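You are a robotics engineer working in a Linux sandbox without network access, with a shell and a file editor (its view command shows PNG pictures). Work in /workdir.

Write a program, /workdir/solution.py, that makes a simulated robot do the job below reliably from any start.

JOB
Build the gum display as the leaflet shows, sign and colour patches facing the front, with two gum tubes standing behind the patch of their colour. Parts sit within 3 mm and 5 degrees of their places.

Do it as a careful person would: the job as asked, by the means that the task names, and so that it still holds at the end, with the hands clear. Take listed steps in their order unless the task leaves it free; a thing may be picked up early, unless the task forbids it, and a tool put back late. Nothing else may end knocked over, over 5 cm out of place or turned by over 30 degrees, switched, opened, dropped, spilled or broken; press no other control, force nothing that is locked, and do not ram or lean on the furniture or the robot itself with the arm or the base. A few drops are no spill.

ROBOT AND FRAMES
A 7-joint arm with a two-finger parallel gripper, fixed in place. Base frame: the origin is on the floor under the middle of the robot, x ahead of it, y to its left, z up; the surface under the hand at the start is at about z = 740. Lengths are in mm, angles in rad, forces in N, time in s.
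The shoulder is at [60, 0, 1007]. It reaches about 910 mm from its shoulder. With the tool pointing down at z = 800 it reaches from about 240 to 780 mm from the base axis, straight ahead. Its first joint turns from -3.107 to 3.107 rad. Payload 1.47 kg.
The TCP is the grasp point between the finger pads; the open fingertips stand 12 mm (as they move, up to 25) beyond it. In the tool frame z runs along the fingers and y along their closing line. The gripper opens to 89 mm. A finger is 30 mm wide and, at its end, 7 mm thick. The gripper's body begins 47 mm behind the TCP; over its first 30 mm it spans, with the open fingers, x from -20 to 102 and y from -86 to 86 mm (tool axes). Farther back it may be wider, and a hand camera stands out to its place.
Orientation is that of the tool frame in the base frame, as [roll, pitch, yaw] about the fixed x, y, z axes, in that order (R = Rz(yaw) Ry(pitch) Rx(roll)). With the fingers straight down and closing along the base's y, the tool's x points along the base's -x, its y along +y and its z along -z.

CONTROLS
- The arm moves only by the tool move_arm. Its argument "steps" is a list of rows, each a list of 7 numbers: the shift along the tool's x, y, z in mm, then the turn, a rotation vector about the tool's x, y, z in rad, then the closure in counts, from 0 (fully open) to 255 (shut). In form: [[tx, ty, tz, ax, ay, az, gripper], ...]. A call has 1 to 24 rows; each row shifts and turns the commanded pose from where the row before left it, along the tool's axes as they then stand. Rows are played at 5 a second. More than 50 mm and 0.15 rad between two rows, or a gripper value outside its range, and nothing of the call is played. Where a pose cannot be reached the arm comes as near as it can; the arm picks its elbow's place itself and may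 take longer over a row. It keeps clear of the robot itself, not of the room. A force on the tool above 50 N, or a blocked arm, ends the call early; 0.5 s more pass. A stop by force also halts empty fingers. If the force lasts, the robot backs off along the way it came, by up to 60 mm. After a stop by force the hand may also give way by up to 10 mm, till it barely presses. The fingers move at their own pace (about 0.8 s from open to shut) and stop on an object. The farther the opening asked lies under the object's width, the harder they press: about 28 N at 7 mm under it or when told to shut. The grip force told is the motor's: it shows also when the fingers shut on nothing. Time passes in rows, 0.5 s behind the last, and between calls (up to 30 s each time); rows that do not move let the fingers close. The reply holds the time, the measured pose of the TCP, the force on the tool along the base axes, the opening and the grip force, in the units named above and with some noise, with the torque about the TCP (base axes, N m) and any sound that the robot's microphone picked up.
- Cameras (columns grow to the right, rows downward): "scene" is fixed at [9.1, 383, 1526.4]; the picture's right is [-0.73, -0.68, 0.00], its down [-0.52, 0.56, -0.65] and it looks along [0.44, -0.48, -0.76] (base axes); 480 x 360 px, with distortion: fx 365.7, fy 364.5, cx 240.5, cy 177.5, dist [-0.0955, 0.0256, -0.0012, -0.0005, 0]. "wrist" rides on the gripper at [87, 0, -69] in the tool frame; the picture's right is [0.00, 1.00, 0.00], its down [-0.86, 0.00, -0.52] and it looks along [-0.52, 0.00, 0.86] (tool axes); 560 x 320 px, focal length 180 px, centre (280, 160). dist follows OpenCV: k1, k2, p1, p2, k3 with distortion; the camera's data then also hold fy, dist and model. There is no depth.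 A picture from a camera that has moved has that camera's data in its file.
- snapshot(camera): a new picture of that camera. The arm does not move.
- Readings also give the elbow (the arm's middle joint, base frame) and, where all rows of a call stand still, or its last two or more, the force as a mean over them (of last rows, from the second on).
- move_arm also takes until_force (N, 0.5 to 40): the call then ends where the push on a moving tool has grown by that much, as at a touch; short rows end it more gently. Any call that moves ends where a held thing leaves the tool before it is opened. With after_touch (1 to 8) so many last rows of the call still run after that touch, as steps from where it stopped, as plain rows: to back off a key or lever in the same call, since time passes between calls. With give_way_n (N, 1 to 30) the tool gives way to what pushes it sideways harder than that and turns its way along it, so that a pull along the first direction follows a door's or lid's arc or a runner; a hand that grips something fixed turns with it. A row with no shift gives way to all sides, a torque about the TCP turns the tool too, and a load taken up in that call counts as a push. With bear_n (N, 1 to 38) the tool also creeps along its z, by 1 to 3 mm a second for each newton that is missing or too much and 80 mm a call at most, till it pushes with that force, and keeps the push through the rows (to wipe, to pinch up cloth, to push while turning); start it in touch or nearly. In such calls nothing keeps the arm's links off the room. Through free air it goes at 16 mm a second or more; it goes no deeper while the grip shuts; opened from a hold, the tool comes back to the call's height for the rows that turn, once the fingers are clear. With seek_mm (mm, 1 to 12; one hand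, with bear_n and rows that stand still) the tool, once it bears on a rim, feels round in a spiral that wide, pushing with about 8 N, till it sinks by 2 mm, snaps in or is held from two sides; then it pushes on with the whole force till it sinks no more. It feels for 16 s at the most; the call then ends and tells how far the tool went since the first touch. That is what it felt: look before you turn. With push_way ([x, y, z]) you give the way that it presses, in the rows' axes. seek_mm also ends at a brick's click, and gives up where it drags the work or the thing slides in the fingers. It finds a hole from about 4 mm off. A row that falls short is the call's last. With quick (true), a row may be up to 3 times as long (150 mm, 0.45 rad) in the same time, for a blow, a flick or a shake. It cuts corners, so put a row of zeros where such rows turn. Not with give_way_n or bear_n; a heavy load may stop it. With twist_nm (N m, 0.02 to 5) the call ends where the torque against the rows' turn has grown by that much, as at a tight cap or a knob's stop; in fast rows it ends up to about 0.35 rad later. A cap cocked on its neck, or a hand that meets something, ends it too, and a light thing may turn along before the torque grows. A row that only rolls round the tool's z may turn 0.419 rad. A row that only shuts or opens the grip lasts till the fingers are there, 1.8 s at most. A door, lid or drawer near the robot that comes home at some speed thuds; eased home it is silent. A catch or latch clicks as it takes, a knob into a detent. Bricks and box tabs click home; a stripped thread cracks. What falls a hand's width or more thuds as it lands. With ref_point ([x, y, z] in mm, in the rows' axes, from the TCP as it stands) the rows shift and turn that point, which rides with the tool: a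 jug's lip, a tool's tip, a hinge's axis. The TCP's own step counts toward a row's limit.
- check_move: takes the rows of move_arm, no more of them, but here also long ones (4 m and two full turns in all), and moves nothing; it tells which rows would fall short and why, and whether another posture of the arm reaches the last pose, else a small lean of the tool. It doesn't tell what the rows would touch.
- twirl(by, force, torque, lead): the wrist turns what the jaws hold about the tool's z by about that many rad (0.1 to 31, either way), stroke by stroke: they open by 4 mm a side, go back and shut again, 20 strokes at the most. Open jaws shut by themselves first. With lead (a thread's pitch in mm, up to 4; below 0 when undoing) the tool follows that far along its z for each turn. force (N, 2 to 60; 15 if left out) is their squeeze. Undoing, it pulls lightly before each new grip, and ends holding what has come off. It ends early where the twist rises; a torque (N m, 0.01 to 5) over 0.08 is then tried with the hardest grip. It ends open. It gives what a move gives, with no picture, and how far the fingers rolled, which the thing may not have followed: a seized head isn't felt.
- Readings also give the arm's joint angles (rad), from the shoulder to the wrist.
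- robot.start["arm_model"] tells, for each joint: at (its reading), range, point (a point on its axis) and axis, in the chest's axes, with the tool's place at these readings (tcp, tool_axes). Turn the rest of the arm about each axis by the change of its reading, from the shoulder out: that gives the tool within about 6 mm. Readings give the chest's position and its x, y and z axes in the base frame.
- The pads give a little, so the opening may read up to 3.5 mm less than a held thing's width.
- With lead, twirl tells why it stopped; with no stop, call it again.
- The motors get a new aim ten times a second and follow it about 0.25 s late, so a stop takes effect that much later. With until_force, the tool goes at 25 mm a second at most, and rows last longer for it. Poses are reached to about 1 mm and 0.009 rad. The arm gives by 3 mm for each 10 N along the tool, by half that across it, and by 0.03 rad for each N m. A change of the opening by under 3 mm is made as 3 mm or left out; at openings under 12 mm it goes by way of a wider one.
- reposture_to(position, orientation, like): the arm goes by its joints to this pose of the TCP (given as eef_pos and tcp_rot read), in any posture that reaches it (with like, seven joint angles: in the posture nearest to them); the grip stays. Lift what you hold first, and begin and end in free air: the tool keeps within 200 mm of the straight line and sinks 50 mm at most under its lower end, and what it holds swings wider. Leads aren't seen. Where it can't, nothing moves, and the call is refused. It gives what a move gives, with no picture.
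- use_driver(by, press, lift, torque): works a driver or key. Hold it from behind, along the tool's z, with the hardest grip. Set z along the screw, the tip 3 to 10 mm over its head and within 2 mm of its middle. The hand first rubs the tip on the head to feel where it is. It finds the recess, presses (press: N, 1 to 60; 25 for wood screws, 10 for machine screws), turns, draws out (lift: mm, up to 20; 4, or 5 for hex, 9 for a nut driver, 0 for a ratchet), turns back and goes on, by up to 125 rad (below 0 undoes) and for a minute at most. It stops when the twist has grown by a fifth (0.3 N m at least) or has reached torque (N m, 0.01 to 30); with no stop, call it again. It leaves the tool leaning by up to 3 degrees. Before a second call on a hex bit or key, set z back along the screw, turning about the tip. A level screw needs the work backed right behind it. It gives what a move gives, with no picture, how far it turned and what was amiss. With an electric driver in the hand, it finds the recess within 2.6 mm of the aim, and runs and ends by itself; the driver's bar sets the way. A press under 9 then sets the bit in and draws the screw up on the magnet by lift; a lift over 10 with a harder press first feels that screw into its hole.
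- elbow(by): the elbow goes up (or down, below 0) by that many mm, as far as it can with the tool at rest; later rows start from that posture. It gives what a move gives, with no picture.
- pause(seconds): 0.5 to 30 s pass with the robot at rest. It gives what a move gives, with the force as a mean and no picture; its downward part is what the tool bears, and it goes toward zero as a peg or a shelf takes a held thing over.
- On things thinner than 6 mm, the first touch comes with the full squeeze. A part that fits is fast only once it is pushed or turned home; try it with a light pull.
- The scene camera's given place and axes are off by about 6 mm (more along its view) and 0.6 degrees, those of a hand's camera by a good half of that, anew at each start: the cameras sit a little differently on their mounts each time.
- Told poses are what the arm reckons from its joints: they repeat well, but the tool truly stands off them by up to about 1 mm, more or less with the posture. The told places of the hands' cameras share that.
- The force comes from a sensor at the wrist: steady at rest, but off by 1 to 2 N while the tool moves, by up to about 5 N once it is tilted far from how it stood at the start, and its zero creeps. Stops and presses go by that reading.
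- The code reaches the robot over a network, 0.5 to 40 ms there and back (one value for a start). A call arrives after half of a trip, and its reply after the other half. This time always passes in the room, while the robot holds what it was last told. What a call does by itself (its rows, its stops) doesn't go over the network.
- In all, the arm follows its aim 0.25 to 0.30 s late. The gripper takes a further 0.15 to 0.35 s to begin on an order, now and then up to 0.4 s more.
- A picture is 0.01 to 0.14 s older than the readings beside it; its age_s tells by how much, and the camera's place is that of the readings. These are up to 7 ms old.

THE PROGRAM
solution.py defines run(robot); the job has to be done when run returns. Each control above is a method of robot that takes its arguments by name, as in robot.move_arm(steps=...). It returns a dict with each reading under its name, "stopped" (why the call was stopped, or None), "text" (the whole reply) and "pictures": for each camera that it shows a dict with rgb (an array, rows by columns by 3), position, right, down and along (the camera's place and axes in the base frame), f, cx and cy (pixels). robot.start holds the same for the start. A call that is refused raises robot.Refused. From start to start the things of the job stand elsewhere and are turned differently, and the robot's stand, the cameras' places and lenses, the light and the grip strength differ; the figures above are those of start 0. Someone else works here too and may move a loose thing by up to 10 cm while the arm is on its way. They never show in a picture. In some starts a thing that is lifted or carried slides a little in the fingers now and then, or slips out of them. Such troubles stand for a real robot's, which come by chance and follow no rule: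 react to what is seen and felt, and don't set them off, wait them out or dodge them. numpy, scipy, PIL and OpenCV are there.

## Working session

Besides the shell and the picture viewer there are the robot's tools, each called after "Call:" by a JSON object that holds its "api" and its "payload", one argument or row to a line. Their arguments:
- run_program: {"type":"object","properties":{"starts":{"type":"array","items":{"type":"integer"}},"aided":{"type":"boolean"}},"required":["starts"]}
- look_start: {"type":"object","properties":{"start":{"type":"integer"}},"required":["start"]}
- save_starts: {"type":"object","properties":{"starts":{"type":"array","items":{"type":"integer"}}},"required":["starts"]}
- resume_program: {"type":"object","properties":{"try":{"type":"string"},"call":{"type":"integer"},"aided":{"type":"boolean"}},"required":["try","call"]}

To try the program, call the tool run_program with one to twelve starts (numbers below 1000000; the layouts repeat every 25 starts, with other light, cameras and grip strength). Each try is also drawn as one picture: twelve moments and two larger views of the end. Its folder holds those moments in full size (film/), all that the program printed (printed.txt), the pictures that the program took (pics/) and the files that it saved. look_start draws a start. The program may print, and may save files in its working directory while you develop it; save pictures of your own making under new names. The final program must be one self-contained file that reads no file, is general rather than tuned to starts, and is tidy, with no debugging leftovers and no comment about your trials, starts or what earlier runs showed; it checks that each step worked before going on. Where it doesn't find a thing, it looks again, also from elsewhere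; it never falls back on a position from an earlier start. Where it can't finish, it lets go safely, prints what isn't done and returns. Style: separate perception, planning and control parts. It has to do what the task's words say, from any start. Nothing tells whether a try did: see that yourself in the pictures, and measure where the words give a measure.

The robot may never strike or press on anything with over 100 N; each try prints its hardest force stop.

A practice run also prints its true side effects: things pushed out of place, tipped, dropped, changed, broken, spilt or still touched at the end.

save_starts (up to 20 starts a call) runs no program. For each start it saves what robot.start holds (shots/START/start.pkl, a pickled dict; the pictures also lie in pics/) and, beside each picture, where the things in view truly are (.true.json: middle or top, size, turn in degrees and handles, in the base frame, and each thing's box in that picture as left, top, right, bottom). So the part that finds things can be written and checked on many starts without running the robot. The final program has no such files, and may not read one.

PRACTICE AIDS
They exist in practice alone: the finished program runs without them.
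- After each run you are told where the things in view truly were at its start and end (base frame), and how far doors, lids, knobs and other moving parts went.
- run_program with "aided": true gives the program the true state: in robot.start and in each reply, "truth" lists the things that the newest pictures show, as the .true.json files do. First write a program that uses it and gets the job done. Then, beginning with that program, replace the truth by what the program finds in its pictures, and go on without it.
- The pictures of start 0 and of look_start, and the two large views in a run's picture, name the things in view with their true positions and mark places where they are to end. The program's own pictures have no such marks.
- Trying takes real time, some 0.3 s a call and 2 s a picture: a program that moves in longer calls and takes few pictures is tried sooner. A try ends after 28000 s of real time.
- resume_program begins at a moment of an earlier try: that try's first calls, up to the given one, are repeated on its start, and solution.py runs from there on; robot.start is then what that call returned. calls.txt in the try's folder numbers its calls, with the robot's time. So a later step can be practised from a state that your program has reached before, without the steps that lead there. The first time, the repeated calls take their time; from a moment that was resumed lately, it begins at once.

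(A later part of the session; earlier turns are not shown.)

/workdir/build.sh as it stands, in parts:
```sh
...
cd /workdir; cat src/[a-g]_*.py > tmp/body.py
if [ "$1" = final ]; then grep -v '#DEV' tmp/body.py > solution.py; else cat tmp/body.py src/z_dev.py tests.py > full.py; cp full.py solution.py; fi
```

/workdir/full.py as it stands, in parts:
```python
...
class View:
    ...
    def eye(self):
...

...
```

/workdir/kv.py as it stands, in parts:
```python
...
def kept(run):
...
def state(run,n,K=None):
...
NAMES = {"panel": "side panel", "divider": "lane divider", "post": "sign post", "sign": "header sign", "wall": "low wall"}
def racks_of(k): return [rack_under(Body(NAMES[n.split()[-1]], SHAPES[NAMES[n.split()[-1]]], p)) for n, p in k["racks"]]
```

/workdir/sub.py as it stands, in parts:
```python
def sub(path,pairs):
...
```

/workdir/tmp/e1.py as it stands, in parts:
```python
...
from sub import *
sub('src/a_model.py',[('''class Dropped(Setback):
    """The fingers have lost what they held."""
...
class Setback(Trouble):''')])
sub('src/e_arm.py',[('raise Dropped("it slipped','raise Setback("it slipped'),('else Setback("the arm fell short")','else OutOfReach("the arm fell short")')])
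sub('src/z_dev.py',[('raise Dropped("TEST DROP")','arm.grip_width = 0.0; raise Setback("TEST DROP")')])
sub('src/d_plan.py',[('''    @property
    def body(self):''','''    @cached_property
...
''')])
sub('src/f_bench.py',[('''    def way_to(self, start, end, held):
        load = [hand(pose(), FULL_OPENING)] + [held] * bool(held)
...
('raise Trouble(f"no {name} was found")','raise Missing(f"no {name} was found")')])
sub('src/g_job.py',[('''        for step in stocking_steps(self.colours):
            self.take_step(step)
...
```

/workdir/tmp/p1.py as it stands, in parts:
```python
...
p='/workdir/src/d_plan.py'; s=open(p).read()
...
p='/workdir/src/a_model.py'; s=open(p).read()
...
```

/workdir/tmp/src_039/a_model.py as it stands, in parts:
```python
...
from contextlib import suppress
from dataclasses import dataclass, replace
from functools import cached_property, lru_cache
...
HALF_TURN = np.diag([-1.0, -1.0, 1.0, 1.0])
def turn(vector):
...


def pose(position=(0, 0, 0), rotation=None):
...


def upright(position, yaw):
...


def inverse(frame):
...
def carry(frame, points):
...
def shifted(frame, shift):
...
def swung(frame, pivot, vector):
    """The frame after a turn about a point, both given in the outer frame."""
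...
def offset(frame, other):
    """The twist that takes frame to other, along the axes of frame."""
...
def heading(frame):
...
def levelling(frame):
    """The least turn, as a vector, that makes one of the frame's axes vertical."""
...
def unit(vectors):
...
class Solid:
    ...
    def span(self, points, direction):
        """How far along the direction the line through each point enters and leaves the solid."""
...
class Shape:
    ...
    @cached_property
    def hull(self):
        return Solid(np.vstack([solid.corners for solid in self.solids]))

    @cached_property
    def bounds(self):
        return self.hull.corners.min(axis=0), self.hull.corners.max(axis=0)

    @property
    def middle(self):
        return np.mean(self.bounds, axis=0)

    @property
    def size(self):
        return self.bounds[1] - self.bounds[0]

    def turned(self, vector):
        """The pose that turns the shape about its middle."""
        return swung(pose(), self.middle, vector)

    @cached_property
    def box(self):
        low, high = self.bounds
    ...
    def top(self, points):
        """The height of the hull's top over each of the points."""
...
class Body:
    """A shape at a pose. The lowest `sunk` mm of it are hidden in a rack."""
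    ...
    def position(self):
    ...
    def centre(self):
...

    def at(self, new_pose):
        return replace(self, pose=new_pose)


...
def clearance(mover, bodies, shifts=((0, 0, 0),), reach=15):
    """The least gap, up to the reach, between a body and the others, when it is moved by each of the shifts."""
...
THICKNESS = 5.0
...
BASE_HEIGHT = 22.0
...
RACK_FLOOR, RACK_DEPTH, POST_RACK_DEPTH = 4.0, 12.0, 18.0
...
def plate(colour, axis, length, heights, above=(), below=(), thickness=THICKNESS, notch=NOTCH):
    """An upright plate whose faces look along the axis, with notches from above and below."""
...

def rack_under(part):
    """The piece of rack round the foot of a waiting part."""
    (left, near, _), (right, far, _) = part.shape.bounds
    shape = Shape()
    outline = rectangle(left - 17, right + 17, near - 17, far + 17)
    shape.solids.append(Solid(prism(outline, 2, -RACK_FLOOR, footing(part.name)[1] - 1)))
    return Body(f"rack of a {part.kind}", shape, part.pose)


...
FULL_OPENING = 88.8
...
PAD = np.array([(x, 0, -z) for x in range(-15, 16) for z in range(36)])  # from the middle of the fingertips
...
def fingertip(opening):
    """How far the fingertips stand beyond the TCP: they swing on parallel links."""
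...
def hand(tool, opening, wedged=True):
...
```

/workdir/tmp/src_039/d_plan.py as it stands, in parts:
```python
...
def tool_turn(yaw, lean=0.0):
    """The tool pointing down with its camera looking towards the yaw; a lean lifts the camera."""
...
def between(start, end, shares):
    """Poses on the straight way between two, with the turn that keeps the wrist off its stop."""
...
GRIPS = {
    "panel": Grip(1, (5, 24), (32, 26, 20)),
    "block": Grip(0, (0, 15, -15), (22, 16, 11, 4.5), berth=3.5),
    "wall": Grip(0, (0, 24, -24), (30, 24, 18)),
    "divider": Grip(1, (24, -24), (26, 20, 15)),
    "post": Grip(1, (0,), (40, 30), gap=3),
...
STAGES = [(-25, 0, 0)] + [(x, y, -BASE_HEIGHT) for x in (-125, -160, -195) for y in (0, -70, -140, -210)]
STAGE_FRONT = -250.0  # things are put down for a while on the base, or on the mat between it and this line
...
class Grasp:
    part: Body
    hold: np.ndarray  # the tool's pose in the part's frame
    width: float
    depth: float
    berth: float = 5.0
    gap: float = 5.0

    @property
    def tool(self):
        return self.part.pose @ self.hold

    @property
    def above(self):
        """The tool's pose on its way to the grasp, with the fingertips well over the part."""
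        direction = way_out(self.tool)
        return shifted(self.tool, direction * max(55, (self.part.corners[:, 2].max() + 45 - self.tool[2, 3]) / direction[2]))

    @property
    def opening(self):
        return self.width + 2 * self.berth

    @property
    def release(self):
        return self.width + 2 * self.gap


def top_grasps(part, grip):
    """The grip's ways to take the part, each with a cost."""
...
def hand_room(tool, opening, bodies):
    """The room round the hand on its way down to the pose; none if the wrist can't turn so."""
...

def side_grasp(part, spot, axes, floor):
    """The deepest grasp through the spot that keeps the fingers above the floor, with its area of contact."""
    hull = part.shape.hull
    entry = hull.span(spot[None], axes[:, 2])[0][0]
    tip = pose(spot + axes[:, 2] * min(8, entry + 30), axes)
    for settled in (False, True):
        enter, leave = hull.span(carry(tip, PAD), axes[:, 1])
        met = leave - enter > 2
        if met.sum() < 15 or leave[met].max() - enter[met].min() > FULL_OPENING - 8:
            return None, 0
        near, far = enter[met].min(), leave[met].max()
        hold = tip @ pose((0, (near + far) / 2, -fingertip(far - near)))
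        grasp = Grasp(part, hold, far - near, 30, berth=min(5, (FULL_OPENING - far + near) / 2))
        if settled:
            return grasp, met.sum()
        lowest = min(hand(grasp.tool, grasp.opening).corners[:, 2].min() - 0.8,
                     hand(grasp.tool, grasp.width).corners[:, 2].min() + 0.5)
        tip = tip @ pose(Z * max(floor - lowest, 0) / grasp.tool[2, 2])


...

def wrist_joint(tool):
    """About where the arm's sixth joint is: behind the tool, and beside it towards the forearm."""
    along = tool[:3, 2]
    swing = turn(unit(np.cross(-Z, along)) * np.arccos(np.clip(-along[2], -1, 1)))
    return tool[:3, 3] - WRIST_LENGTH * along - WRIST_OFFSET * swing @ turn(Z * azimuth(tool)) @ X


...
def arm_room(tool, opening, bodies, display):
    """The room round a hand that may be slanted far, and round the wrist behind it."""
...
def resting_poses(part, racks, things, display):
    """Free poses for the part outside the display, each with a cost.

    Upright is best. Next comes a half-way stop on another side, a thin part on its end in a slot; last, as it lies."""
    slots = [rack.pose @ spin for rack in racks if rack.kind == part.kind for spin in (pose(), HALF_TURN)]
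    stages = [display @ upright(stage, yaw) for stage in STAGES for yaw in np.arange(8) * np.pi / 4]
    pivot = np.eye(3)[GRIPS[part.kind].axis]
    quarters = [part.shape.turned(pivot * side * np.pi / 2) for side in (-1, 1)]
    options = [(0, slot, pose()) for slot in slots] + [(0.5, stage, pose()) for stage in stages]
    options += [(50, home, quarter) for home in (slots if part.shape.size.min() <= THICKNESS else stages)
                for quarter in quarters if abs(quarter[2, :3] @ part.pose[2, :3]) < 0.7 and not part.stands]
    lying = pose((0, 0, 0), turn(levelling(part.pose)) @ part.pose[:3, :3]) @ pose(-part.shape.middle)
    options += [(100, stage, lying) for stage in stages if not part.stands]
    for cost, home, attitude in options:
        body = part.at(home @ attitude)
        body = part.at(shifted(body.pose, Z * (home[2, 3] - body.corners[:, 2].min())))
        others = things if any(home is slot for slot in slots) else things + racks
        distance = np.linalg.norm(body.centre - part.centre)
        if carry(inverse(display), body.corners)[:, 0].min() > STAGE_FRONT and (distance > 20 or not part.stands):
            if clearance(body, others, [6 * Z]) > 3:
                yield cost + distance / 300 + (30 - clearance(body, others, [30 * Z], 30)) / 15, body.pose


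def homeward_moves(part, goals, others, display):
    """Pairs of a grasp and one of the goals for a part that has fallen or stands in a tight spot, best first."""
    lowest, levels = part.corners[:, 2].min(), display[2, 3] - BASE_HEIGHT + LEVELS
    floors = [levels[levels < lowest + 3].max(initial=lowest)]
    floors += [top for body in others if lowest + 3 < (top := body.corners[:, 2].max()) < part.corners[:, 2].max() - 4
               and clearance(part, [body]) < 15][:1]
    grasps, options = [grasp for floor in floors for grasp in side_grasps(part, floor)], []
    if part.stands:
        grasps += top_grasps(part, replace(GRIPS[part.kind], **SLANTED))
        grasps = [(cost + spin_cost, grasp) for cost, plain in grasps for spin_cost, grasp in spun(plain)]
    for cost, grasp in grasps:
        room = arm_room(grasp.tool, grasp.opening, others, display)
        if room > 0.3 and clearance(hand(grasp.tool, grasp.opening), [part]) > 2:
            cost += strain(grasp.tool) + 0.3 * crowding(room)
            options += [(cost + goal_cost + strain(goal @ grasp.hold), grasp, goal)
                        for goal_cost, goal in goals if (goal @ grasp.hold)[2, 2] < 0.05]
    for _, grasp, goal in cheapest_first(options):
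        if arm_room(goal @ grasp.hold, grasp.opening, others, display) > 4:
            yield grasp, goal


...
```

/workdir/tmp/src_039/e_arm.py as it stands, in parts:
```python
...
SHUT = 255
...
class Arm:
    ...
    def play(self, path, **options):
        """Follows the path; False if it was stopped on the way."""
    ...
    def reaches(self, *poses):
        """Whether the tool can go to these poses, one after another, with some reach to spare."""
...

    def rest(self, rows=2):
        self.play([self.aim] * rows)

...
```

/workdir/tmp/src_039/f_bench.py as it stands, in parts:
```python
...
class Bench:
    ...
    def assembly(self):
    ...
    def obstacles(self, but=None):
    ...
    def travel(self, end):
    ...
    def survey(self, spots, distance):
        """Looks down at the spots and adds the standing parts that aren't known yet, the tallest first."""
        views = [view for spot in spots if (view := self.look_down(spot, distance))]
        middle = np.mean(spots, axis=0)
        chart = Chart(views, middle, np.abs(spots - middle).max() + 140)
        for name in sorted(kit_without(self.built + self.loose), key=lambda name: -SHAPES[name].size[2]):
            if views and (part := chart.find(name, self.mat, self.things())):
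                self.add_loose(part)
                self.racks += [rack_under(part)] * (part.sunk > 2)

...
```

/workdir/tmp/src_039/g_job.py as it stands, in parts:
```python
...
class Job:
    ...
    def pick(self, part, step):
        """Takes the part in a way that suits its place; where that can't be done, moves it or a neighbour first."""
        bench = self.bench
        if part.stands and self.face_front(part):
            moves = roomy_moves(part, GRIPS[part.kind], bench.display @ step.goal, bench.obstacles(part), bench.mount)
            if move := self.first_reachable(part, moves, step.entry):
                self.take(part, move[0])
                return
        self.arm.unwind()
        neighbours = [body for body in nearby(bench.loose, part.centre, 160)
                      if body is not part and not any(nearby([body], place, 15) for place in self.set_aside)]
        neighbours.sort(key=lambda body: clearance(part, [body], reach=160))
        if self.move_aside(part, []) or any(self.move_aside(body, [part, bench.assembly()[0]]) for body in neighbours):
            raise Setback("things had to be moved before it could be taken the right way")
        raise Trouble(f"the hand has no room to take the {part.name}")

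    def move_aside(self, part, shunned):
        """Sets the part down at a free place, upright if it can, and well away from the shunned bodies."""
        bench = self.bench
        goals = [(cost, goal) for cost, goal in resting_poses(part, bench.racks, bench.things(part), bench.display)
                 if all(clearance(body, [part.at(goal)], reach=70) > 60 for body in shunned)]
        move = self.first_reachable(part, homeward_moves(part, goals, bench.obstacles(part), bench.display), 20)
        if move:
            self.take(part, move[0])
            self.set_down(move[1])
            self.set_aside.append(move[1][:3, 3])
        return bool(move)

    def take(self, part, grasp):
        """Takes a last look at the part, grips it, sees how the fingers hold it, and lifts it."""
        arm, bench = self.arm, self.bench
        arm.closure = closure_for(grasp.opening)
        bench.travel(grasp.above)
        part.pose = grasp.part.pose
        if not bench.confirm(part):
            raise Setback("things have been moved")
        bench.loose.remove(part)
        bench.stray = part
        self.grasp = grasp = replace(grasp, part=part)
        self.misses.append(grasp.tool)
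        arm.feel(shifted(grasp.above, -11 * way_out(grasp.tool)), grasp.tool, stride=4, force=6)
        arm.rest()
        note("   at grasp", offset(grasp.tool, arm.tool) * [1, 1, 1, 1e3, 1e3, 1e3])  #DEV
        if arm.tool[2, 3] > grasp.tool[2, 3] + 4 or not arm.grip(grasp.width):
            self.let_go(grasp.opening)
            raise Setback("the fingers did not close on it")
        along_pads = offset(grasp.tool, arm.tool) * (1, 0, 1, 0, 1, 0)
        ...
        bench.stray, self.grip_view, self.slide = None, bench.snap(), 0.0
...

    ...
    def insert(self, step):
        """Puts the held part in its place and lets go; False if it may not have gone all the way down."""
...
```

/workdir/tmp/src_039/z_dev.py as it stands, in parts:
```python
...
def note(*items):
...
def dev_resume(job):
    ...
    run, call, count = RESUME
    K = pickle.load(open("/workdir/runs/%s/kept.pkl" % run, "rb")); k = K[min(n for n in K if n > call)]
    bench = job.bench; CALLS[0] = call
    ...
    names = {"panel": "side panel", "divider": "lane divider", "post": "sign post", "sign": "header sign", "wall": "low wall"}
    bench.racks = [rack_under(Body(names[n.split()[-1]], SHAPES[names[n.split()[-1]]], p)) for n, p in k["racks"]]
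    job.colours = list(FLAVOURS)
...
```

```bash
cd /workdir
cat > tmp/e2.py <<'E'
import sys; sys.path.insert(0,'/workdir')
from sub import *
sub('src/a_model.py',[('''    def turned(self, vector):''','''    @property
    def thin(self):
        return self.size.min() <= THICKNESS

    def turned(self, vector):'''),
('''    def at(self, new_pose):''','''    @property
    def face(self):
        """The upper one of the two normals of its broadest sides."""
        normal = self.pose[:3, self.shape.size.argmin()]
        return normal if normal[2] >= 0 else -normal

    def at(self, new_pose):'''),
('''def rack_under(part):''','''def rack_under(part, mat):'''),
('''    return Body(f"rack of a {part.kind}", shape, part.pose)''','''    return Body(f"rack of a {part.kind}", shape, upright((*part.position[:2], mat + RACK_FLOOR), heading(part.pose)))''')])
sub('src/f_bench.py',[('[rack_under(part)]','[rack_under(part, self.mat)]')])
sub('src/z_dev.py',[('SHAPES[names[n.split()[-1]]], p))','SHAPES[names[n.split()[-1]]], p), bench.mat)')])
sub('kv.py',[('SHAPES[NAMES[n.split()[-1]]], p))','SHAPES[NAMES[n.split()[-1]]], p), k["display"][2,3]-22)')])
sub('src/d_plan.py',[('''    berth: float = 5.0
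    gap: float = 5.0

    @property
    def tool(self):''','''    berth: float = 5.0
    gap: float = 5.0
    slouch: np.ndarray = field(default_factory=pose)  # how a leaning part lies till the closing fingers right it

    @property
    def tool(self):''')])
between('src/d_plan.py','def side_grasp(part','def wrist_joint','''def side_grasp(part, spot, axes, floor, berth):
    """The deepest grasp through the spot that keeps the fingers above the floor, with its area of contact."""
    hull = part.shape.hull
    entry = hull.span(spot[None], axes[:, 2])[0][0]
    tip = pose(spot + axes[:, 2] * min(8, entry + 30), axes)
    for settled in (False, True):
        enter, leave = hull.span(carry(tip, PAD), axes[:, 1])
        met = leave - enter > 2
        if met.sum() < 15 or leave[met].max() - enter[met].min() > FULL_OPENING - 8:
            return None, 0
        near, far = enter[met].min(), leave[met].max()
        hold = tip @ pose((0, (near + far) / 2, -fingertip(far - near)))
        grasp = Grasp(part, hold, far - near, 30, berth=min(berth, (FULL_OPENING - far + near) / 2))
        if settled:
            return grasp, met.sum()
        lowest = min(hand(grasp.tool, grasp.opening).corners[:, 2].min() - 0.8,
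                     hand(grasp.tool, grasp.width).corners[:, 2].min() - 0.5)
        tip = tip @ pose(Z * max(floor - lowest, 0) / grasp.tool[2, 2])


def side_grasps(part, floor, berth=5.0):
    """Ways to take a part that lies anyhow, across either of its short sides, each with a cost.

    A plate that lies a little tilted is also pinched with the fingers level."""
    shape, up = part.shape, part.pose[2, :3]
    first, second, length = np.eye(3)[np.argsort(shape.size)]
    frames = [(first, second, length), (second, first, length)]
    if shape.thin and 0.01 < abs(up @ second) < 0.35:
        level = turn(unit(np.cross(second, up)) * -np.arcsin(up @ second))
        frames.append((level @ second, level @ first, level @ length))
    for (closing, third, lengthwise), share, angle, side in product(frames, np.linspace(-1, 1, 5),
                                                                    np.arange(24) * np.pi / 12, (-1, 1)):
        inward = np.cos(angle) * third + np.sin(angle) * lengthwise
        if up @ inward < -0.55 and (shape.period or closing[1]):
            along = share * (shape.size @ length / 2 - 20)
            axes = np.c_[np.cross(side * closing, inward), side * closing, inward]
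            grasp, area = side_grasp(part, shape.middle + along * length, axes, floor, berth)
            if grasp:
                yield (40 + 2 * abs(along)) / area, grasp


def righting_grasps(part, floor):
    """Grasps by the faces of a leaning plate that turn it up about its lowest edge as the fingers close."""
    slouch, corners = np.arcsin(part.face[2]), part.corners
    axis, pivot = unit(np.cross(Z, part.face)), corners[corners[:, 2].argmin()]
    reach = np.linalg.norm(np.cross(corners - pivot, axis), axis=1).max()
    for angle in (0.2, 0.35, 0.5):
        if angle < slouch + 0.1 and slouch < 1.3:
            righted = part.at(swung(part.pose, pivot, axis * angle))
            for cost, grasp in side_grasps(righted, floor, 4 + reach * np.sin(angle)):
                pad = inverse(part.pose) @ grasp.tool @ pose(Z * fingertip(grasp.opening))
                enter, leave = part.shape.hull.span(carry(pad, PAD), pad[:3, 1])
                if grasp.width < THICKNESS + 1 and (caught := (leave > enter).sum()) > 80:
                    yield cost + 2 * angle + 100 / caught, replace(grasp, slouch=inverse(righted.pose) @ part.pose)


@dataclass
class Tipping:
    """A way to stand up a plate that lies flat: the flank of the shut fingers pushes its foot
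    against the side of the base or a rack, and then takes its top edge up in an arc."""
    tool: np.ndarray  # on the floor, a little behind the top edge
    way: np.ndarray   # of the push
    run: float        # from there till the foot meets the side
    radius: float

    def outward(self, angle):
        return np.sin(angle) * Z - np.cos(angle) * self.way

    def shift(self, angle):
        """From the start of the arc to the given angle of the plate."""
        return self.radius * (self.outward(angle) + self.way)


def tippings(part, others, display):
    """The ways to tip up the part, if it is a plate that lies flat with its foot close before a firm side."""
    shape, way = part.shape, unit(-part.pose[:3, 2] * (1, 1, 0))
    if not shape.thin or part.face[2] < 0.995:
        return
    foot = carry(part.pose, np.outer(np.linspace(-0.5, 0.5, 21), shape.size * (shape.size == shape.size.max())))
    runs = np.full((2, len(foot)), 99.0)  # from along the foot to loose things, and to firm ones
    for body in others:
        enter, leave = body.shape.hull.span(carry(inverse(body.pose), foot), way @ body.pose[:3, :3])
        firm = int(body.name == "base" or body.name.startswith("rack"))
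        runs[firm] = np.minimum(runs[firm], np.where((enter < leave) & (leave > 0), enter, 99))
    run, radius = runs[1, 9:12].max(), shape.top(np.zeros((1, 3)))[0]
    if -8 < run < min(45, runs[0].min() - 3, runs[1].min() + 6):
        for side in (1, -1):
            tips = part.position - way * (radius + 25)
            tips[2] = part.corners[:, 2].min() + fingertip(0)
            tipping = Tipping(pose(tips, tool_turn(np.arctan2(*side * way[1::-1]))), way, run + 10, radius)
            shifts = [3 * Z] + [3 * Z + (run + 5) * way + tipping.shift(angle) for angle in (0.5, 1, 1.5)]
            if all(arm_room(shifted(tipping.tool, shift), 0, others, display) > 2 for shift in shifts):
                yield tipping


def tipping_places(part, racks, things, display):
    """Poses for a plate, flat on the mat, from which it can be tipped up."""
    normal = part.face @ part.pose[:3, :3]
    attitude = np.array([Z, np.cross(normal, Z), normal]).round()  # with its own z along x, and the same face up
    for body, yaw, along in product(racks + things[:1], np.arange(4) * np.pi / 2, (0, -12, 12)):
        frame = upright((*body.centre[:2], display[2, 3] - BASE_HEIGHT), heading(body.pose) + yaw)
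        spot = (carry(inverse(frame), body.corners)[:, 0].max() + 24, along, part.shape.size.min() / 2)
        lying = part.at(frame @ pose(spot, attitude))
        if (carry(inverse(display), lying.centre)[0] > STAGE_FRONT + 30 and clearance(lying, things + racks) > 3
                and any(tippings(lying, things + racks, display))):
            yield lying.pose


''')
between('src/d_plan.py','''    Upright is best. Next''','''        body = part.at(home @ attitude)''','''    Upright is best. Next comes a half-way stop: on another side or, for a plate, where it can be tipped up.
    Last, as it lies."""
    slots = [rack.pose @ spin for rack in racks if rack.kind == part.kind for spin in (pose(), HALF_TURN)]
    stages = [display @ upright(stage, yaw) for stage in STAGES for yaw in np.arange(8) * np.pi / 4]
    options = [(0, slot, pose()) for slot in slots] + [(0.5, stage, pose()) for stage in stages]
    if not part.stands and part.shape.thin:
        yield from ((50, place) for place in tipping_places(part, racks, things, display))
    elif not part.stands:
        quarters = [part.shape.turned(np.eye(3)[GRIPS[part.kind].axis] * side * np.pi / 2) for side in (-1, 1)]
        lying = pose((0, 0, 0), turn(levelling(part.pose)) @ part.pose[:3, :3]) @ pose(-part.shape.middle)
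        options += [(50, stage, quarter) for stage in stages for quarter in quarters
                    if abs(quarter[2, :3] @ part.pose[2, :3]) < 0.7]
        options += [(100, stage, lying) for stage in stages]
    for cost, home, attitude in options:
''')
sub('src/d_plan.py',[('''    if part.stands:
        grasps += top_grasps(''','''    if part.shape.thin:
        grasps += [grasp for floor in floors for grasp in righting_grasps(part, floor)]
    if part.stands:
        grasps += top_grasps('''),
('''if room > 0.3 and clearance(hand(grasp.tool, grasp.opening), [part]) > 2:
            cost +=''','''if room > 0.3 and hand_room(grasp.tool, grasp.opening, [part]) > 2:
            cost +=''')])
sub('src/a_model.py',[('import dataclass, replace','import dataclass, field, replace')])
sub('src/e_arm.py',[('''    def rest(self, rows=2):''','''    def bear(self, path, direction, force):
        """Follows the path while the tool keeps pushing along the direction."""
        self.play(path, bear_n=force, push_way=[*map(float, direction @ self.aim[:3, :3])])
        self.aim = self.tool

    def rest(self, rows=2):''')])
sub('src/g_job.py',[('''        if self.move_aside(part, []) or any(self.move_aside(body, [part, bench.assembly()[0]]) for body in neighbours):
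''','''        if (self.tip_up(part) or self.move_aside(part, [])
                or any(self.move_aside(body, [part, bench.assembly()[0]]) for body in neighbours)):
'''),
('''    def move_aside(self, part, shunned):''','''    def tip_up(self, part):
        """Stands up a plate that lies flat before a firm side; False if it doesn't lie so."""
        arm, bench = self.arm, self.bench
        tipping = next((tipping for tipping in tippings(part, bench.obstacles(part), bench.display)
                        if arm.reaches(shifted(tipping.tool, 100 * Z), tipping.tool)), None)
        if not tipping:
            return False
        arm.closure = SHUT
        bench.travel(shifted(tipping.tool, 25 * Z))
        bench.loose.remove(part)
        bench.stray = part
        arm.shift(-30 * Z, 1, force=3)
        note("   floor", (arm.tool - tipping.tool)[2, 3], arm.reading["force"])  #DEV
        arm.play([shifted(arm.aim, Z)] * 3)
        note("   floor", (arm.tool - tipping.tool)[2, 3], arm.reading["force"])  #DEV
        if not arm.shift((tipping.run + 12) * tipping.way, 1, force=6):
            note("   wall", (arm.tool - tipping.tool)[:3, 3] @ tipping.way - tipping.run, arm.reading["force"])  #DEV
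            origin = arm.tool[:3, 3]  #DEV
            arm.bear([arm.aim] * 4, tipping.way, 6)
            for angles in np.linspace(0, 1.5, 7)[:-1, None] + np.linspace(0, 0.25, int(tipping.radius / 6) + 2):
                path = [shifted(arm.aim, tipping.shift(angle) - tipping.shift(angles[0])) for angle in angles[1:]]
                arm.bear(path, -tipping.outward(angles.mean()), 6)
                note("   arc", angles[-1], np.array([tipping.way, Z]) @ (arm.tool[:3, 3] - origin - tipping.shift(angles[-1])), np.array([tipping.way, Z]) @ arm.reading["force"], arm.reading["text"][-120:].split("]]")[-1])  #DEV
            bench.stray = part.at(pose(part.position + (tipping.run - 10) * tipping.way,
                                       turn(np.cross(Z, tipping.way) * np.pi / 2) @ part.pose[:3, :3]))
        arm.shift(25 * Z, 4, force=15)
        return True

    def move_aside(self, part, shunned):'''),
('''        part.pose = grasp.part.pose
''','''        part.pose = grasp.part.pose @ grasp.slouch
'''),
('''replace(grasp, part=part)
''','''replace(grasp, part=part.at(part.pose @ inverse(grasp.slouch)))
''')])
E
python tmp/e2.py; ./build.sh; export OMP_NUM_THREADS=1 OPENBLAS_NUM_THREADS=1
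cat > t_q.py <<'E'
from kv import *
import sys,collections
for r in sys.argv[1:]:
  K=kept(r); n=min(n for n in K if any(p[2,2]<.9 for _,p,_ in K[n]['loose']))
  v,built,loose,k=state(r,n,K); D=k['display']; racks=racks_of(k)
  part=[b for b in loose if not b.stands][0]; print('##',r,n,part.name,offset(D,part.pose)*[1,1,1,57,57,57],'lowest',part.corners[:,2].min()-D[2,3]+22)
  things=built+[b for b in loose if b is not part]; others=things+racks
  t=time.time(); goals=list(resting_poses(part,racks,things,D)); print(collections.Counter(int(c//25) for c,g in goals),time.time()-t)
  print([tuple(carry(inverse(D),part.at(g).centre)[:2].round()) for c,g in goals if c==50])
  M=list(islice(homeward_moves(part,goals,others,D),100)); print(len(M),time.time()-t)
  for g,goal in M[:60:15]: print(g.hold[:3,3],round(g.width,1),round(g.opening),'skew',offset(pose(),g.slouch)[3:],g.tool[:3,2]@D[:3,:3],round(arm_room(g.tool,g.opening,others,D),1),'->',carry(inverse(D),part.at(goal).centre),(goal@g.hold)[:3,2]@D[:3,:3])
E
python t_q.py runs/040_start214 runs/040_start200 2>&1 | sed 's/np.float64//g'
```

```text
## runs/040_start214 297 lane divider [ -12.55 -191.2    -3.48  -89.53   -0.91    0.91] lowest 16.02413214088483
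Counter({0: 34, 2: 24}) 1.7653377056121826
[((-13.0), (-372.0)), ((-25.0), (-372.0)), ((-1.0), (-372.0)), ((-176.0), (375.0)), ((-164.0), (375.0)), ((-188.0), (375.0)), ((-176.0), (29.0)), ((-188.0), (29.0)), ((-164.0), (29.0)), ((-101.0), (372.0)), ((-89.0), (372.0)), ((-113.0), (372.0)), ((-137.0), (375.0)), ((-125.0), (375.0)), ((-149.0), (375.0)), ((-139.0), (29.0)), ((-151.0), (29.0)), ((-213.0), (375.0)), ((-201.0), (375.0)), ((-215.0), (29.0)), ((-203.0), (29.0)), ((-120.0), (0.0)), ((-120.0), (12.0)), ((-120.0), (-12.0))]
31 4.294683218002319
[  0.   -21.98  19.5 ] 39.0 49 skew [0. 0. 0.] [-0. -0. -1.] 1.7 -> [-175.9   375.06  -19.5 ] [ 0.  0. -1.]
[-40.   -22.61  15.5 ] 31.0 41 skew [0. 0. 0.] [-0. -0. -1.] 1.4 -> [-125.29  374.78  -19.5 ] [ 0.  0. -1.]
[-55.61 -27.04  13.07] 26.1 36 skew [0. 0. 0.] [ 0.5   0.01 -0.87] 1.1 -> [-201.37  375.26  -19.5 ] [ 0.5  -0.   -0.87]
## runs/040_start200 305 lane divider [  -9.64 -117.73  -19.81   53.33   -0.91   -0.2 ] lowest -0.5588502562455915
Counter({0: 28, 2: 23}) 1.558129072189331
[((-14.0), (-373.0)), ((-26.0), (-373.0)), ((-2.0), (-373.0)), ((-175.0), (376.0)), ((-163.0), (375.0)), ((-187.0), (376.0)), ((-177.0), (30.0)), ((-189.0), (30.0)), ((-165.0), (29.0)), ((-99.0), (372.0)), ((-87.0), (372.0)), ((-111.0), (372.0)), ((-137.0), (376.0)), ((-125.0), (376.0)), ((-149.0), (376.0)), ((-139.0), (30.0)), ((-151.0), (30.0)), ((-213.0), (376.0)), ((-201.0), (376.0)), ((-215.0), (30.0)), ((-203.0), (30.0)), ((-120.0), (0.0)), ((-120.0), (12.0))]
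0 3.79909610748291
```

```bash
cd /workdir && cat build.sh && wc -l src/*.py && cat tests.py && cat src/a_model.py
```

```text
#!/bin/bash
# dev build: full.py (with notes) -> solution.py ; "./build.sh final" strips the notes
cd /workdir; cat src/[a-g]_*.py > tmp/body.py
if [ "$1" = final ]; then grep -v '#DEV' tmp/body.py > solution.py; else cat tmp/body.py src/z_dev.py tests.py > full.py; cp full.py solution.py; fi
   497 src/a_model.py
   276 src/b_edges.py
   335 src/c_find.py
   447 src/d_plan.py
   181 src/e_arm.py
   288 src/f_bench.py
   410 src/g_job.py
    79 src/z_dev.py
  2513 total
TESTS = []
"""Builds the gum display of the leaflet and stocks it with gum tubes.

The file has five parts: geometry and the shapes of the kit, perception, planning, control,
and the job itself. Lengths are in mm, angles in rad; a pose is a 4 x 4 matrix.
"""
from contextlib import suppress
from dataclasses import dataclass, field, replace
from functools import cached_property, lru_cache
from itertools import islice, product

import cv2
import numpy as np
from scipy.ndimage import gaussian_filter, gaussian_filter1d, map_coordinates
from scipy.optimize import least_squares, linear_sum_assignment
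from scipy.spatial import ConvexHull, cKDTree
from scipy.spatial.transform import Rotation

cv2.setNumThreads(1)


class Trouble(Exception):
    """The job cannot go on."""


class Missing(Trouble):
    """A part is nowhere to be found."""


class Setback(Trouble):
    """A step did not work out, but can be begun again."""


class Bump(Setback):
    """The arm has met something where free air was expected."""


class OutOfReach(Setback):
    """The arm has fallen short of a pose."""


# ======================================================================================
# Geometry
# ======================================================================================

X, Y, Z = np.eye(3)
HALF_TURN = np.diag([-1.0, -1.0, 1.0, 1.0])


def turn(vector):
    return Rotation.from_rotvec(np.asarray(vector, float)).as_matrix()


def pose(position=(0, 0, 0), rotation=None):
    matrix = np.eye(4)
    matrix[:3, 3] = position
    if rotation is not None:
        matrix[:3, :3] = rotation
    return matrix


def upright(position, yaw):
    return pose(position, turn(Z * yaw))


def inverse(frame):
    return pose(-frame[:3, :3].T @ frame[:3, 3], frame[:3, :3].T)


def carry(frame, points):
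    return np.asarray(points, float) @ frame[:3, :3].T + frame[:3, 3]


def shifted(frame, shift):
    return pose(frame[:3, 3] + shift, frame[:3, :3])


def swung(frame, pivot, vector):
    """The frame after a turn about a point, both given in the outer frame."""
    return pose(pivot, turn(vector)) @ pose(-pivot) @ frame


def nudged(frame, twist):
    """The frame after a shift and a turn along its own axes."""
    return frame @ pose(twist[:3], turn(twist[3:]))


def offset(frame, other):
    """The twist that takes frame to other, along the axes of frame."""
    step = inverse(frame) @ other
    return np.r_[step[:3, 3], Rotation.from_matrix(step[:3, :3]).as_rotvec()]


def separation(frame, other):
    """How far apart two poses are, with 0.01 rad counted as 1 mm."""
    return np.linalg.norm(offset(frame, other) * np.repeat([1, 100], 3))


def heading(frame):
    return np.arctan2(frame[1, 0], frame[0, 0])


def levelling(frame):
    """The least turn, as a vector, that makes one of the frame's axes vertical."""
    axis = frame[:3, np.abs(frame[2, :3]).argmax()]
    axis = axis * np.sign(axis[2])
    return unit(np.cross(axis, Z)) * np.arccos(min(axis[2], 1))


def wrapped(angle):
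    return (angle + np.pi) % (2 * np.pi) - np.pi


def unit(vectors):
    return vectors / np.maximum(np.linalg.norm(vectors, axis=-1, keepdims=True), 1e-9)


def circle(radius, count, centre=(0, 0)):
    angles = 2 * np.pi * np.arange(count) / count
    return np.c_[np.cos(angles), np.sin(angles)] * radius + centre


def rectangle(x0, x1, y0, y1):
    return np.array([(x0, y0), (x1, y0), (x1, y1), (x0, y1)], float)


def extruded(outline, axis, level):
    """A flat outline as points in space, at the given level along the axis."""
    return np.insert(np.asarray(outline, float), axis, level, axis=1)


def prism(outline, axis, low, high):
    return np.vstack([extruded(outline, axis, low), extruded(outline, axis, high)])


class Solid:
    """A convex body, held as its corners and its bounding planes."""

    def __init__(self, corners):
        self.corners = np.asarray(corners, float)
        planes = np.unique(np.round(ConvexHull(self.corners).equations, 5), axis=0)
        self.normals, self.levels = planes[:, :3], -planes[:, 3]

    def distance(self, points):
        """A lower bound of each point's distance from the solid; negative inside it."""
        return (points @ self.normals.T - self.levels).max(axis=1)

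    def span(self, points, direction):
        """How far along the direction the line through each point enters and leaves the solid."""
        rate = self.normals @ direction
        rate = np.where(np.abs(rate) < 1e-6, 1e-6, rate)
        crossing = (self.levels - points @ self.normals.T) / rate
        return crossing[:, rate < 0].max(axis=1), crossing[:, rate > 0].min(axis=1)

    def blocks(self, eye, points, grow):
        """Which sight lines from the eye to the points cross the solid, grown by a margin."""
        gap = self.levels + grow - self.normals @ eye
        rate = (points - eye) @ self.normals.T
        crossing = gap / np.where(np.abs(rate) < 1e-9, 1e-9, rate)
        enter = np.where(rate < 0, crossing, 0).max(axis=1)
        leave = np.where(rate >= 0, crossing, 1).min(axis=1)
        return np.maximum(enter, 0) < np.minimum(leave, 1)


class Shape:
    """A rigid thing: convex solids that fill it, and the edges that a camera may see."""

    SPACING = 1.25

    def __init__(self, colour=None, period=2 * np.pi):
        self.colour = colour
        self.period = period  # the turn about z after which its outline is the same; 0 if round
        self.solids = []
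        self.edges = []

    def add_edge(self, start, end, face, other_face, kind="sharp"):
        """kind: 'sharp' has corners at its ends, 'arc' has none, 'round' shows only in profile."""
        self.edges.append((start, end, face, other_face, kind))

    def add_prism_edges(self, outline, axis, low, high, curved=False):
        """The edges of an anticlockwise outline that is drawn out along an axis."""
        along = np.eye(3)[axis]
        sides = np.roll(outline, -1, axis=0) - outline
        normals = extruded(unit(np.c_[sides[:, 1], -sides[:, 0]]), axis, 0)
        lower, upper = extruded(outline, axis, low), extruded(outline, axis, high)
        for i, normal in enumerate(normals):
            j = (i + 1) % len(outline)
            blunt = normal @ normals[j] > 0.35 and max(abs(normal[2]), abs(normals[j][2])) > 0.9
            self.add_edge(lower[i], lower[j], -along, normal, "arc" if curved else "sharp")
            self.add_edge(upper[i], upper[j], along, normal, "arc" if curved else "sharp")
            self.add_edge(lower[j], upper[j], normal, normals[j], "round" if curved or blunt else "sharp")

    def add_opening(self, outline, height, curved=False):
        """The rim of a hole in a top face."""
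        rim = extruded(outline, 2, height)
        for start, end in zip(rim, np.roll(rim, -1, axis=0)):
            self.add_edge(start, end, Z, Z, "arc" if curved else "sharp")

    @cached_property
    def hull(self):
        return Solid(np.vstack([solid.corners for solid in self.solids]))

    @cached_property
    def bounds(self):
        return self.hull.corners.min(axis=0), self.hull.corners.max(axis=0)

    @property
    def middle(self):
        return np.mean(self.bounds, axis=0)

    @property
    def size(self):
        return self.bounds[1] - self.bounds[0]

    @property
    def thin(self):
        return self.size.min() <= THICKNESS

    def turned(self, vector):
        """The pose that turns the shape about its middle."""
        return swung(pose(), self.middle, vector)

    @cached_property
    def box(self):
        low, high = self.bounds
        return Solid(prism(rectangle(low[0], high[0], low[1], high[1]), 2, low[2], high[2]))

    @cached_property
    def samples(self):
        """Points along all edges, as a table of arrays."""
        rows = []
        for number, (start, end, face, other_face, kind) in enumerate(self.edges):
            length = np.linalg.norm(end - start)
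            count = int(length / 2 / self.SPACING)
            if kind == "arc":
                number = -1 - round(start[2])
            for rank in range(-count, count + 1):
                along = rank * self.SPACING
                rows.append(((start + end) / 2 + along * (end - start) / length,
                             (end - start) / length, face, other_face, number, rank,
                             99.0 if kind == "arc" else length / 2 - abs(along), kind == "round"))
        names = "point tangent face other_face edge rank margin round".split()
        return {name: np.array(column) for name, column in zip(names, zip(*rows))}

    @cached_property
    def crown(self):
        """Points round the top faces, the angles of their normals, and a point on top, mid-way."""
        table = self.samples
        faces = np.stack([table["face"], table["other_face"]])
        rows = np.flatnonzero((faces[..., 2].max(axis=0) > 0.9) & (np.abs(table["tangent"][:, 2]) < 0.4))
        rows = rows[table["point"][rows, 2] > self.top(table["point"][rows]) - 1]
        rows = rows[np.linspace(0, len(rows) - 1, min(len(rows), 80)).astype(int)]
        normals = np.arctan2(table["tangent"][rows, 0], -table["tangent"][rows, 1])
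        spot = np.array([[4.5, 0, 0]] if self.bounds[1][0] > 5 else [[0, 9, 0]], float)
        return table["point"][rows], normals, spot[0] + Z * self.top(spot)

    def top(self, points):
        """The height of the hull's top over each of the points."""
        up = self.hull.normals[:, 2] > 0.5
        normals, levels = self.hull.normals[up], self.hull.levels[up]
        return ((levels - points[:, :2] @ normals[:, :2].T) / normals[:, 2]).min(axis=1)

    @cached_property
    def skin(self):
        """Points on the edges and across the faces of the solids, for clearance tests."""
        clouds = []
        for solid in self.solids:
            pairs = np.array(np.triu_indices(len(solid.corners), 1)).T
            for start, end in solid.corners[pairs]:
                clouds.append(np.linspace(start, end, int(np.linalg.norm(end - start) / 3) + 2))
        cloud = np.vstack(clouds)
        depth = np.min([solid.distance(cloud) for solid in self.solids], axis=0)
        cloud = cloud[depth > -0.5]
        return cloud[np.unique(np.round(cloud / 2.5), axis=0, return_index=True)[1]]


@dataclass(eq=False)
class Body:
    """A shape at a pose. The lowest `sunk` mm of it are hidden in a rack."""
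    name: str
    shape: Shape
    pose: np.ndarray
    sunk: float = -1.0

    @property
    def position(self):
        return self.pose[:3, 3]

    @property
    def kind(self):
        return self.name.split()[-1]

    @property
    def centre(self):
        return carry(self.pose, self.shape.middle)

    @property
    def corners(self):
        return carry(self.pose, self.shape.hull.corners)

    @property
    def stands(self):
        """Whether it is the right way up, if perhaps a little tilted."""
        return bool(self.pose[2, 2] > 0.98)

    @property
    def face(self):
        """The upper one of the two normals of its broadest sides."""
        normal = self.pose[:3, self.shape.size.argmin()]
        return normal if normal[2] >= 0 else -normal

    def at(self, new_pose):
        return replace(self, pose=new_pose)


def moved(bodies, frame, new_frame):
    change = new_frame @ inverse(frame)
    return [body.at(change @ body.pose) for body in bodies]


def clearance(mover, bodies, shifts=((0, 0, 0),), reach=15):
    """The least gap, up to the reach, between a body and the others, when it is moved by each of the shifts."""
    back = inverse(mover.pose)
    cloud = np.vstack([carry(back @ body.pose, body.shape.skin) for body in bodies] + [np.full((1, 3), 999.0)])
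    cloud = np.vstack([cloud - back[:3, :3] @ shift for shift in shifts])
    low, high = mover.shape.bounds
    cloud = cloud[((cloud > low - reach) & (cloud < high + reach)).all(axis=1)]
    return min(solid.distance(cloud).min(initial=reach) for solid in mover.shape.solids)


# ======================================================================================
# The kit, as the leaflet shows it
#
# The display's frame lies on top of the base, midway between its two slots: x points to
# the back, y to the left, z up. A part's frame lies in the middle of its underside and is
# parallel to the display's frame once the part is in place.
# ======================================================================================

THICKNESS = 5.0
NOTCH = 5.6
CHAMFER = 1.5
BASE_HEIGHT = 22.0
BASE_FRONT, BASE_BACK, BASE_HALF_WIDTH = -72.0, 93.0, 113.7
SLOT_Y, SLOT_DEPTH = 95.0, 14.0
WALL_PITCH, LANE_PITCH = 48.0, 47.5
STEP_HEIGHT, DIVIDER_LEVEL = 28.0, 30.0
POST_X, POST_Y, POST_HEIGHT, SOCKET_DEPTH = 76.0, 75.0, 135.0, 14.0
FORK_DEPTH, SIGN_NOTCH = 18.0, 12.0
TUBE_RADIUS, TUBE_HEIGHT = 17.5, 76.0
RACK_FLOOR, RACK_DEPTH, POST_RACK_DEPTH = 4.0, 12.0, 18.0
LEVELS = np.array([0, RACK_FLOOR, RACK_FLOOR + RACK_DEPTH, BASE_HEIGHT, BASE_HEIGHT + STEP_HEIGHT])  # over the mat
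LANES = LANE_PITCH * np.array([1.5, 0.5, -0.5, -1.5])
PATCH_HEIGHT = 23.0
FLAVOURS = ("teal", "orange", "purple", "white")


def notched_line(half_length, first, last, notches, width):
    """The upper or lower border of a plate; notches are pairs of place and inner level."""
    def level(place):
        return np.interp(place, (-half_length, half_length), (first, last))

    line = [(-half_length, first)]
    for place, inner in notches:
        left, right = place - width / 2, place + width / 2
        bevel = CHAMFER * np.sign(inner - level(place))
        line += [(left - CHAMFER, level(left - CHAMFER)), (left, level(left) + bevel), (left, inner),
                 (right, inner), (right, level(right) + bevel), (right + CHAMFER, level(right + CHAMFER))]
    return np.array(line + [(half_length, last)], float)


def plate(colour, axis, length, heights, above=(), below=(), thickness=THICKNESS, notch=NOTCH):
    """An upright plate whose faces look along the axis, with notches from above and below."""
    top = notched_line(length / 2, *heights, above, notch)
    bottom = notched_line(length / 2, 0, 0, below, notch)
    shape = Shape(colour, np.pi if heights[0] == heights[1] else 2 * np.pi)
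    shape.add_prism_edges(np.vstack([bottom, top[::-1]]), axis, -thickness / 2, thickness / 2)
    cuts = np.unique(np.r_[top[:, 0], bottom[:, 0]])
    for left, right in zip(cuts, cuts[1:]):
        strip = [(place, np.interp(place + inward, *line.T)) for line in (top, bottom)
                 for place, inward in ((left, 1e-4), (right, -1e-4))]
        shape.solids.append(Solid(prism(strip, axis, -thickness / 2, thickness / 2)))
    return shape


def wall(height):
    return plate("yellow", 0, 216, (height, height),
                 above=[(lane * LANE_PITCH, (height + 30) / 2) for lane in (-1, 0, 1)],
                 below=[(side * SLOT_Y, height / 2) for side in (-1, 1)])


def base_plate():
    shape = Shape("white")
    outline = rectangle(BASE_FRONT, BASE_BACK, -BASE_HALF_WIDTH, BASE_HALF_WIDTH)
    shape.solids.append(Solid(prism(outline, 2, -BASE_HEIGHT, 0)))
    shape.add_opening(outline, 0)
    for side in (-1, 1):
        slot, socket = side * SLOT_Y, side * POST_Y
        shape.add_opening(rectangle(-62.3, 62.3, slot - NOTCH / 2, slot + NOTCH / 2), 0)
        shape.add_opening(rectangle(POST_X - 6.3, POST_X + 6.3, socket - 8.3, socket + 8.3), 0)
    return shape


def step_block():
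    shape = Shape("black", np.pi)
    outline = rectangle(-19, 19, -88, 88)
    shape.solids.append(Solid(prism(outline, 2, 0, STEP_HEIGHT)))
    shape.add_prism_edges(outline, 2, 0, STEP_HEIGHT)
    for side in (-1, 1):
        shape.add_opening(circle(4.3, 12, (0, side * LANE_PITCH)), STEP_HEIGHT, curved=True)
    return shape


def gum_tube(colour):
    shape = Shape(colour, 0)
    shape.solids.append(Solid(prism(circle(TUBE_RADIUS - 0.2, 12), 2, 0, TUBE_HEIGHT)))
    shape.add_prism_edges(circle(TUBE_RADIUS, 40), 2, 0, TUBE_HEIGHT, curved=True)
    return shape


BASE = base_plate()
BASE_TURNED = BASE.turned(np.pi * Z)  # the other pose in which the base has the same outline
SHAPES = {
    "side panel": plate("red", 1, 124, (60, 98), above=[(-WALL_PITCH, 35), (0, 44), (WALL_PITCH, 49)]),
    "step block": step_block(),
    "tall wall": wall(74),
    "medium wall": wall(64),
    "low wall": wall(46),
    "lane divider": plate("blue", 1, 120, (24, 48), below=[(-WALL_PITCH, 8), (0, 17), (WALL_PITCH, 22)]),
    "sign post": plate("red", 1, 12, (POST_HEIGHT, POST_HEIGHT), above=[(0, POST_HEIGHT - FORK_DEPTH)],
                       thickness=16, notch=3.6),
    "header sign": plate("white", 0, 210, (72, 72), below=[(-POST_Y, SIGN_NOTCH), (POST_Y, SIGN_NOTCH)],
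                         thickness=3, notch=16.6),
    **{f"{colour} gum tube": gum_tube(colour) for colour in FLAVOURS},
}


def footing(name):
    """How high a waiting part stands over the mat, and how much of it its rack hides."""
    if name.endswith(("tube", "block")):
        return 0.0, 1.0
    return RACK_FLOOR, 1 + (POST_RACK_DEPTH if name == "sign post" else RACK_DEPTH)


def rack_under(part, mat):
    """The piece of rack round the foot of a waiting part."""
    (left, near, _), (right, far, _) = part.shape.bounds
    shape = Shape()
    outline = rectangle(left - 17, right + 17, near - 17, far + 17)
    shape.solids.append(Solid(prism(outline, 2, -RACK_FLOOR, footing(part.name)[1] - 1)))
    return Body(f"rack of a {part.kind}", shape, upright((*part.position[:2], mat + RACK_FLOOR), heading(part.pose)))


# ======================================================================================
# The hand, in the tool's frame
# ======================================================================================

FULL_OPENING = 88.8
LINK = 55.0
PAD = np.array([(x, 0, -z) for x in range(-15, 16) for z in range(36)])  # from the middle of the fingertips


def link_angle(opening):
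    return np.arcsin((opening / 2 - 8.95) / LINK)


def fingertip(opening):
    """How far the fingertips stand beyond the TCP: they swing on parallel links."""
    return LINK * np.cos(link_angle(opening)) - 30.0


@lru_cache(maxsize=None)
def hand_shape(opening, wedged):
    """The hand as it shows or, for keeping clear of things, with each stepped finger filled out to a wedge."""
    shape = Shape()
    tip, inner, swing = fingertip(opening), opening / 2, link_angle(opening)
    pivot = np.array([35.0, -91.0])
    joint = pivot + LINK * np.array([np.sin(swing), np.cos(swing)])
    elbow = pivot + 49.8 * np.array([np.sin(swing + 0.383), np.cos(swing + 0.383)])
    pieces = [(rectangle(inner, inner + 7, tip - 8, tip), 15),
              (rectangle(inner, inner + 11.5, tip - 40, tip - 8), 16),
              ([(inner, tip - 40), (inner + 19, tip - 40), (inner + 33, tip - 56),
                (inner + 33, tip - 68), (inner, tip - 68)], 17),
              ([(inner, tip - 68), (inner + 22, tip - 68), (30, -76), (10, -76)], 18),
              (np.vstack([circle(7.5, 6, corner) for corner in (pivot, elbow, joint)]), 8)]
    pieces = [prism(outline, 0, -half_width, half_width) for outline, half_width in pieces]
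    if wedged:
        pieces[:3] = [np.vstack(pieces[:3])]
    shape.solids += [Solid(corners * (1, side, 1)) for corners in pieces for side in (-1, 1)]
    housing = np.vstack([extruded(rectangle(-26, 26, -51, 51), 2, -66), extruded(circle(44, 8), 2, -150)])
    wrist = prism(circle(48, 8), 2, -260, -150)
    electronics = prism(rectangle(-58, -30, -19, 19), 2, -130, -77)
    camera = prism([(30, -130), (110, -90), (103, -60), (75, -66), (30, -110)], 1, -20, 20)
    shape.solids += [Solid(corners) for corners in (housing, wrist, electronics, camera)]
    return shape


def hand(tool, opening, wedged=True):
    return Body("hand", hand_shape(int(round(opening)), wedged), tool)
```

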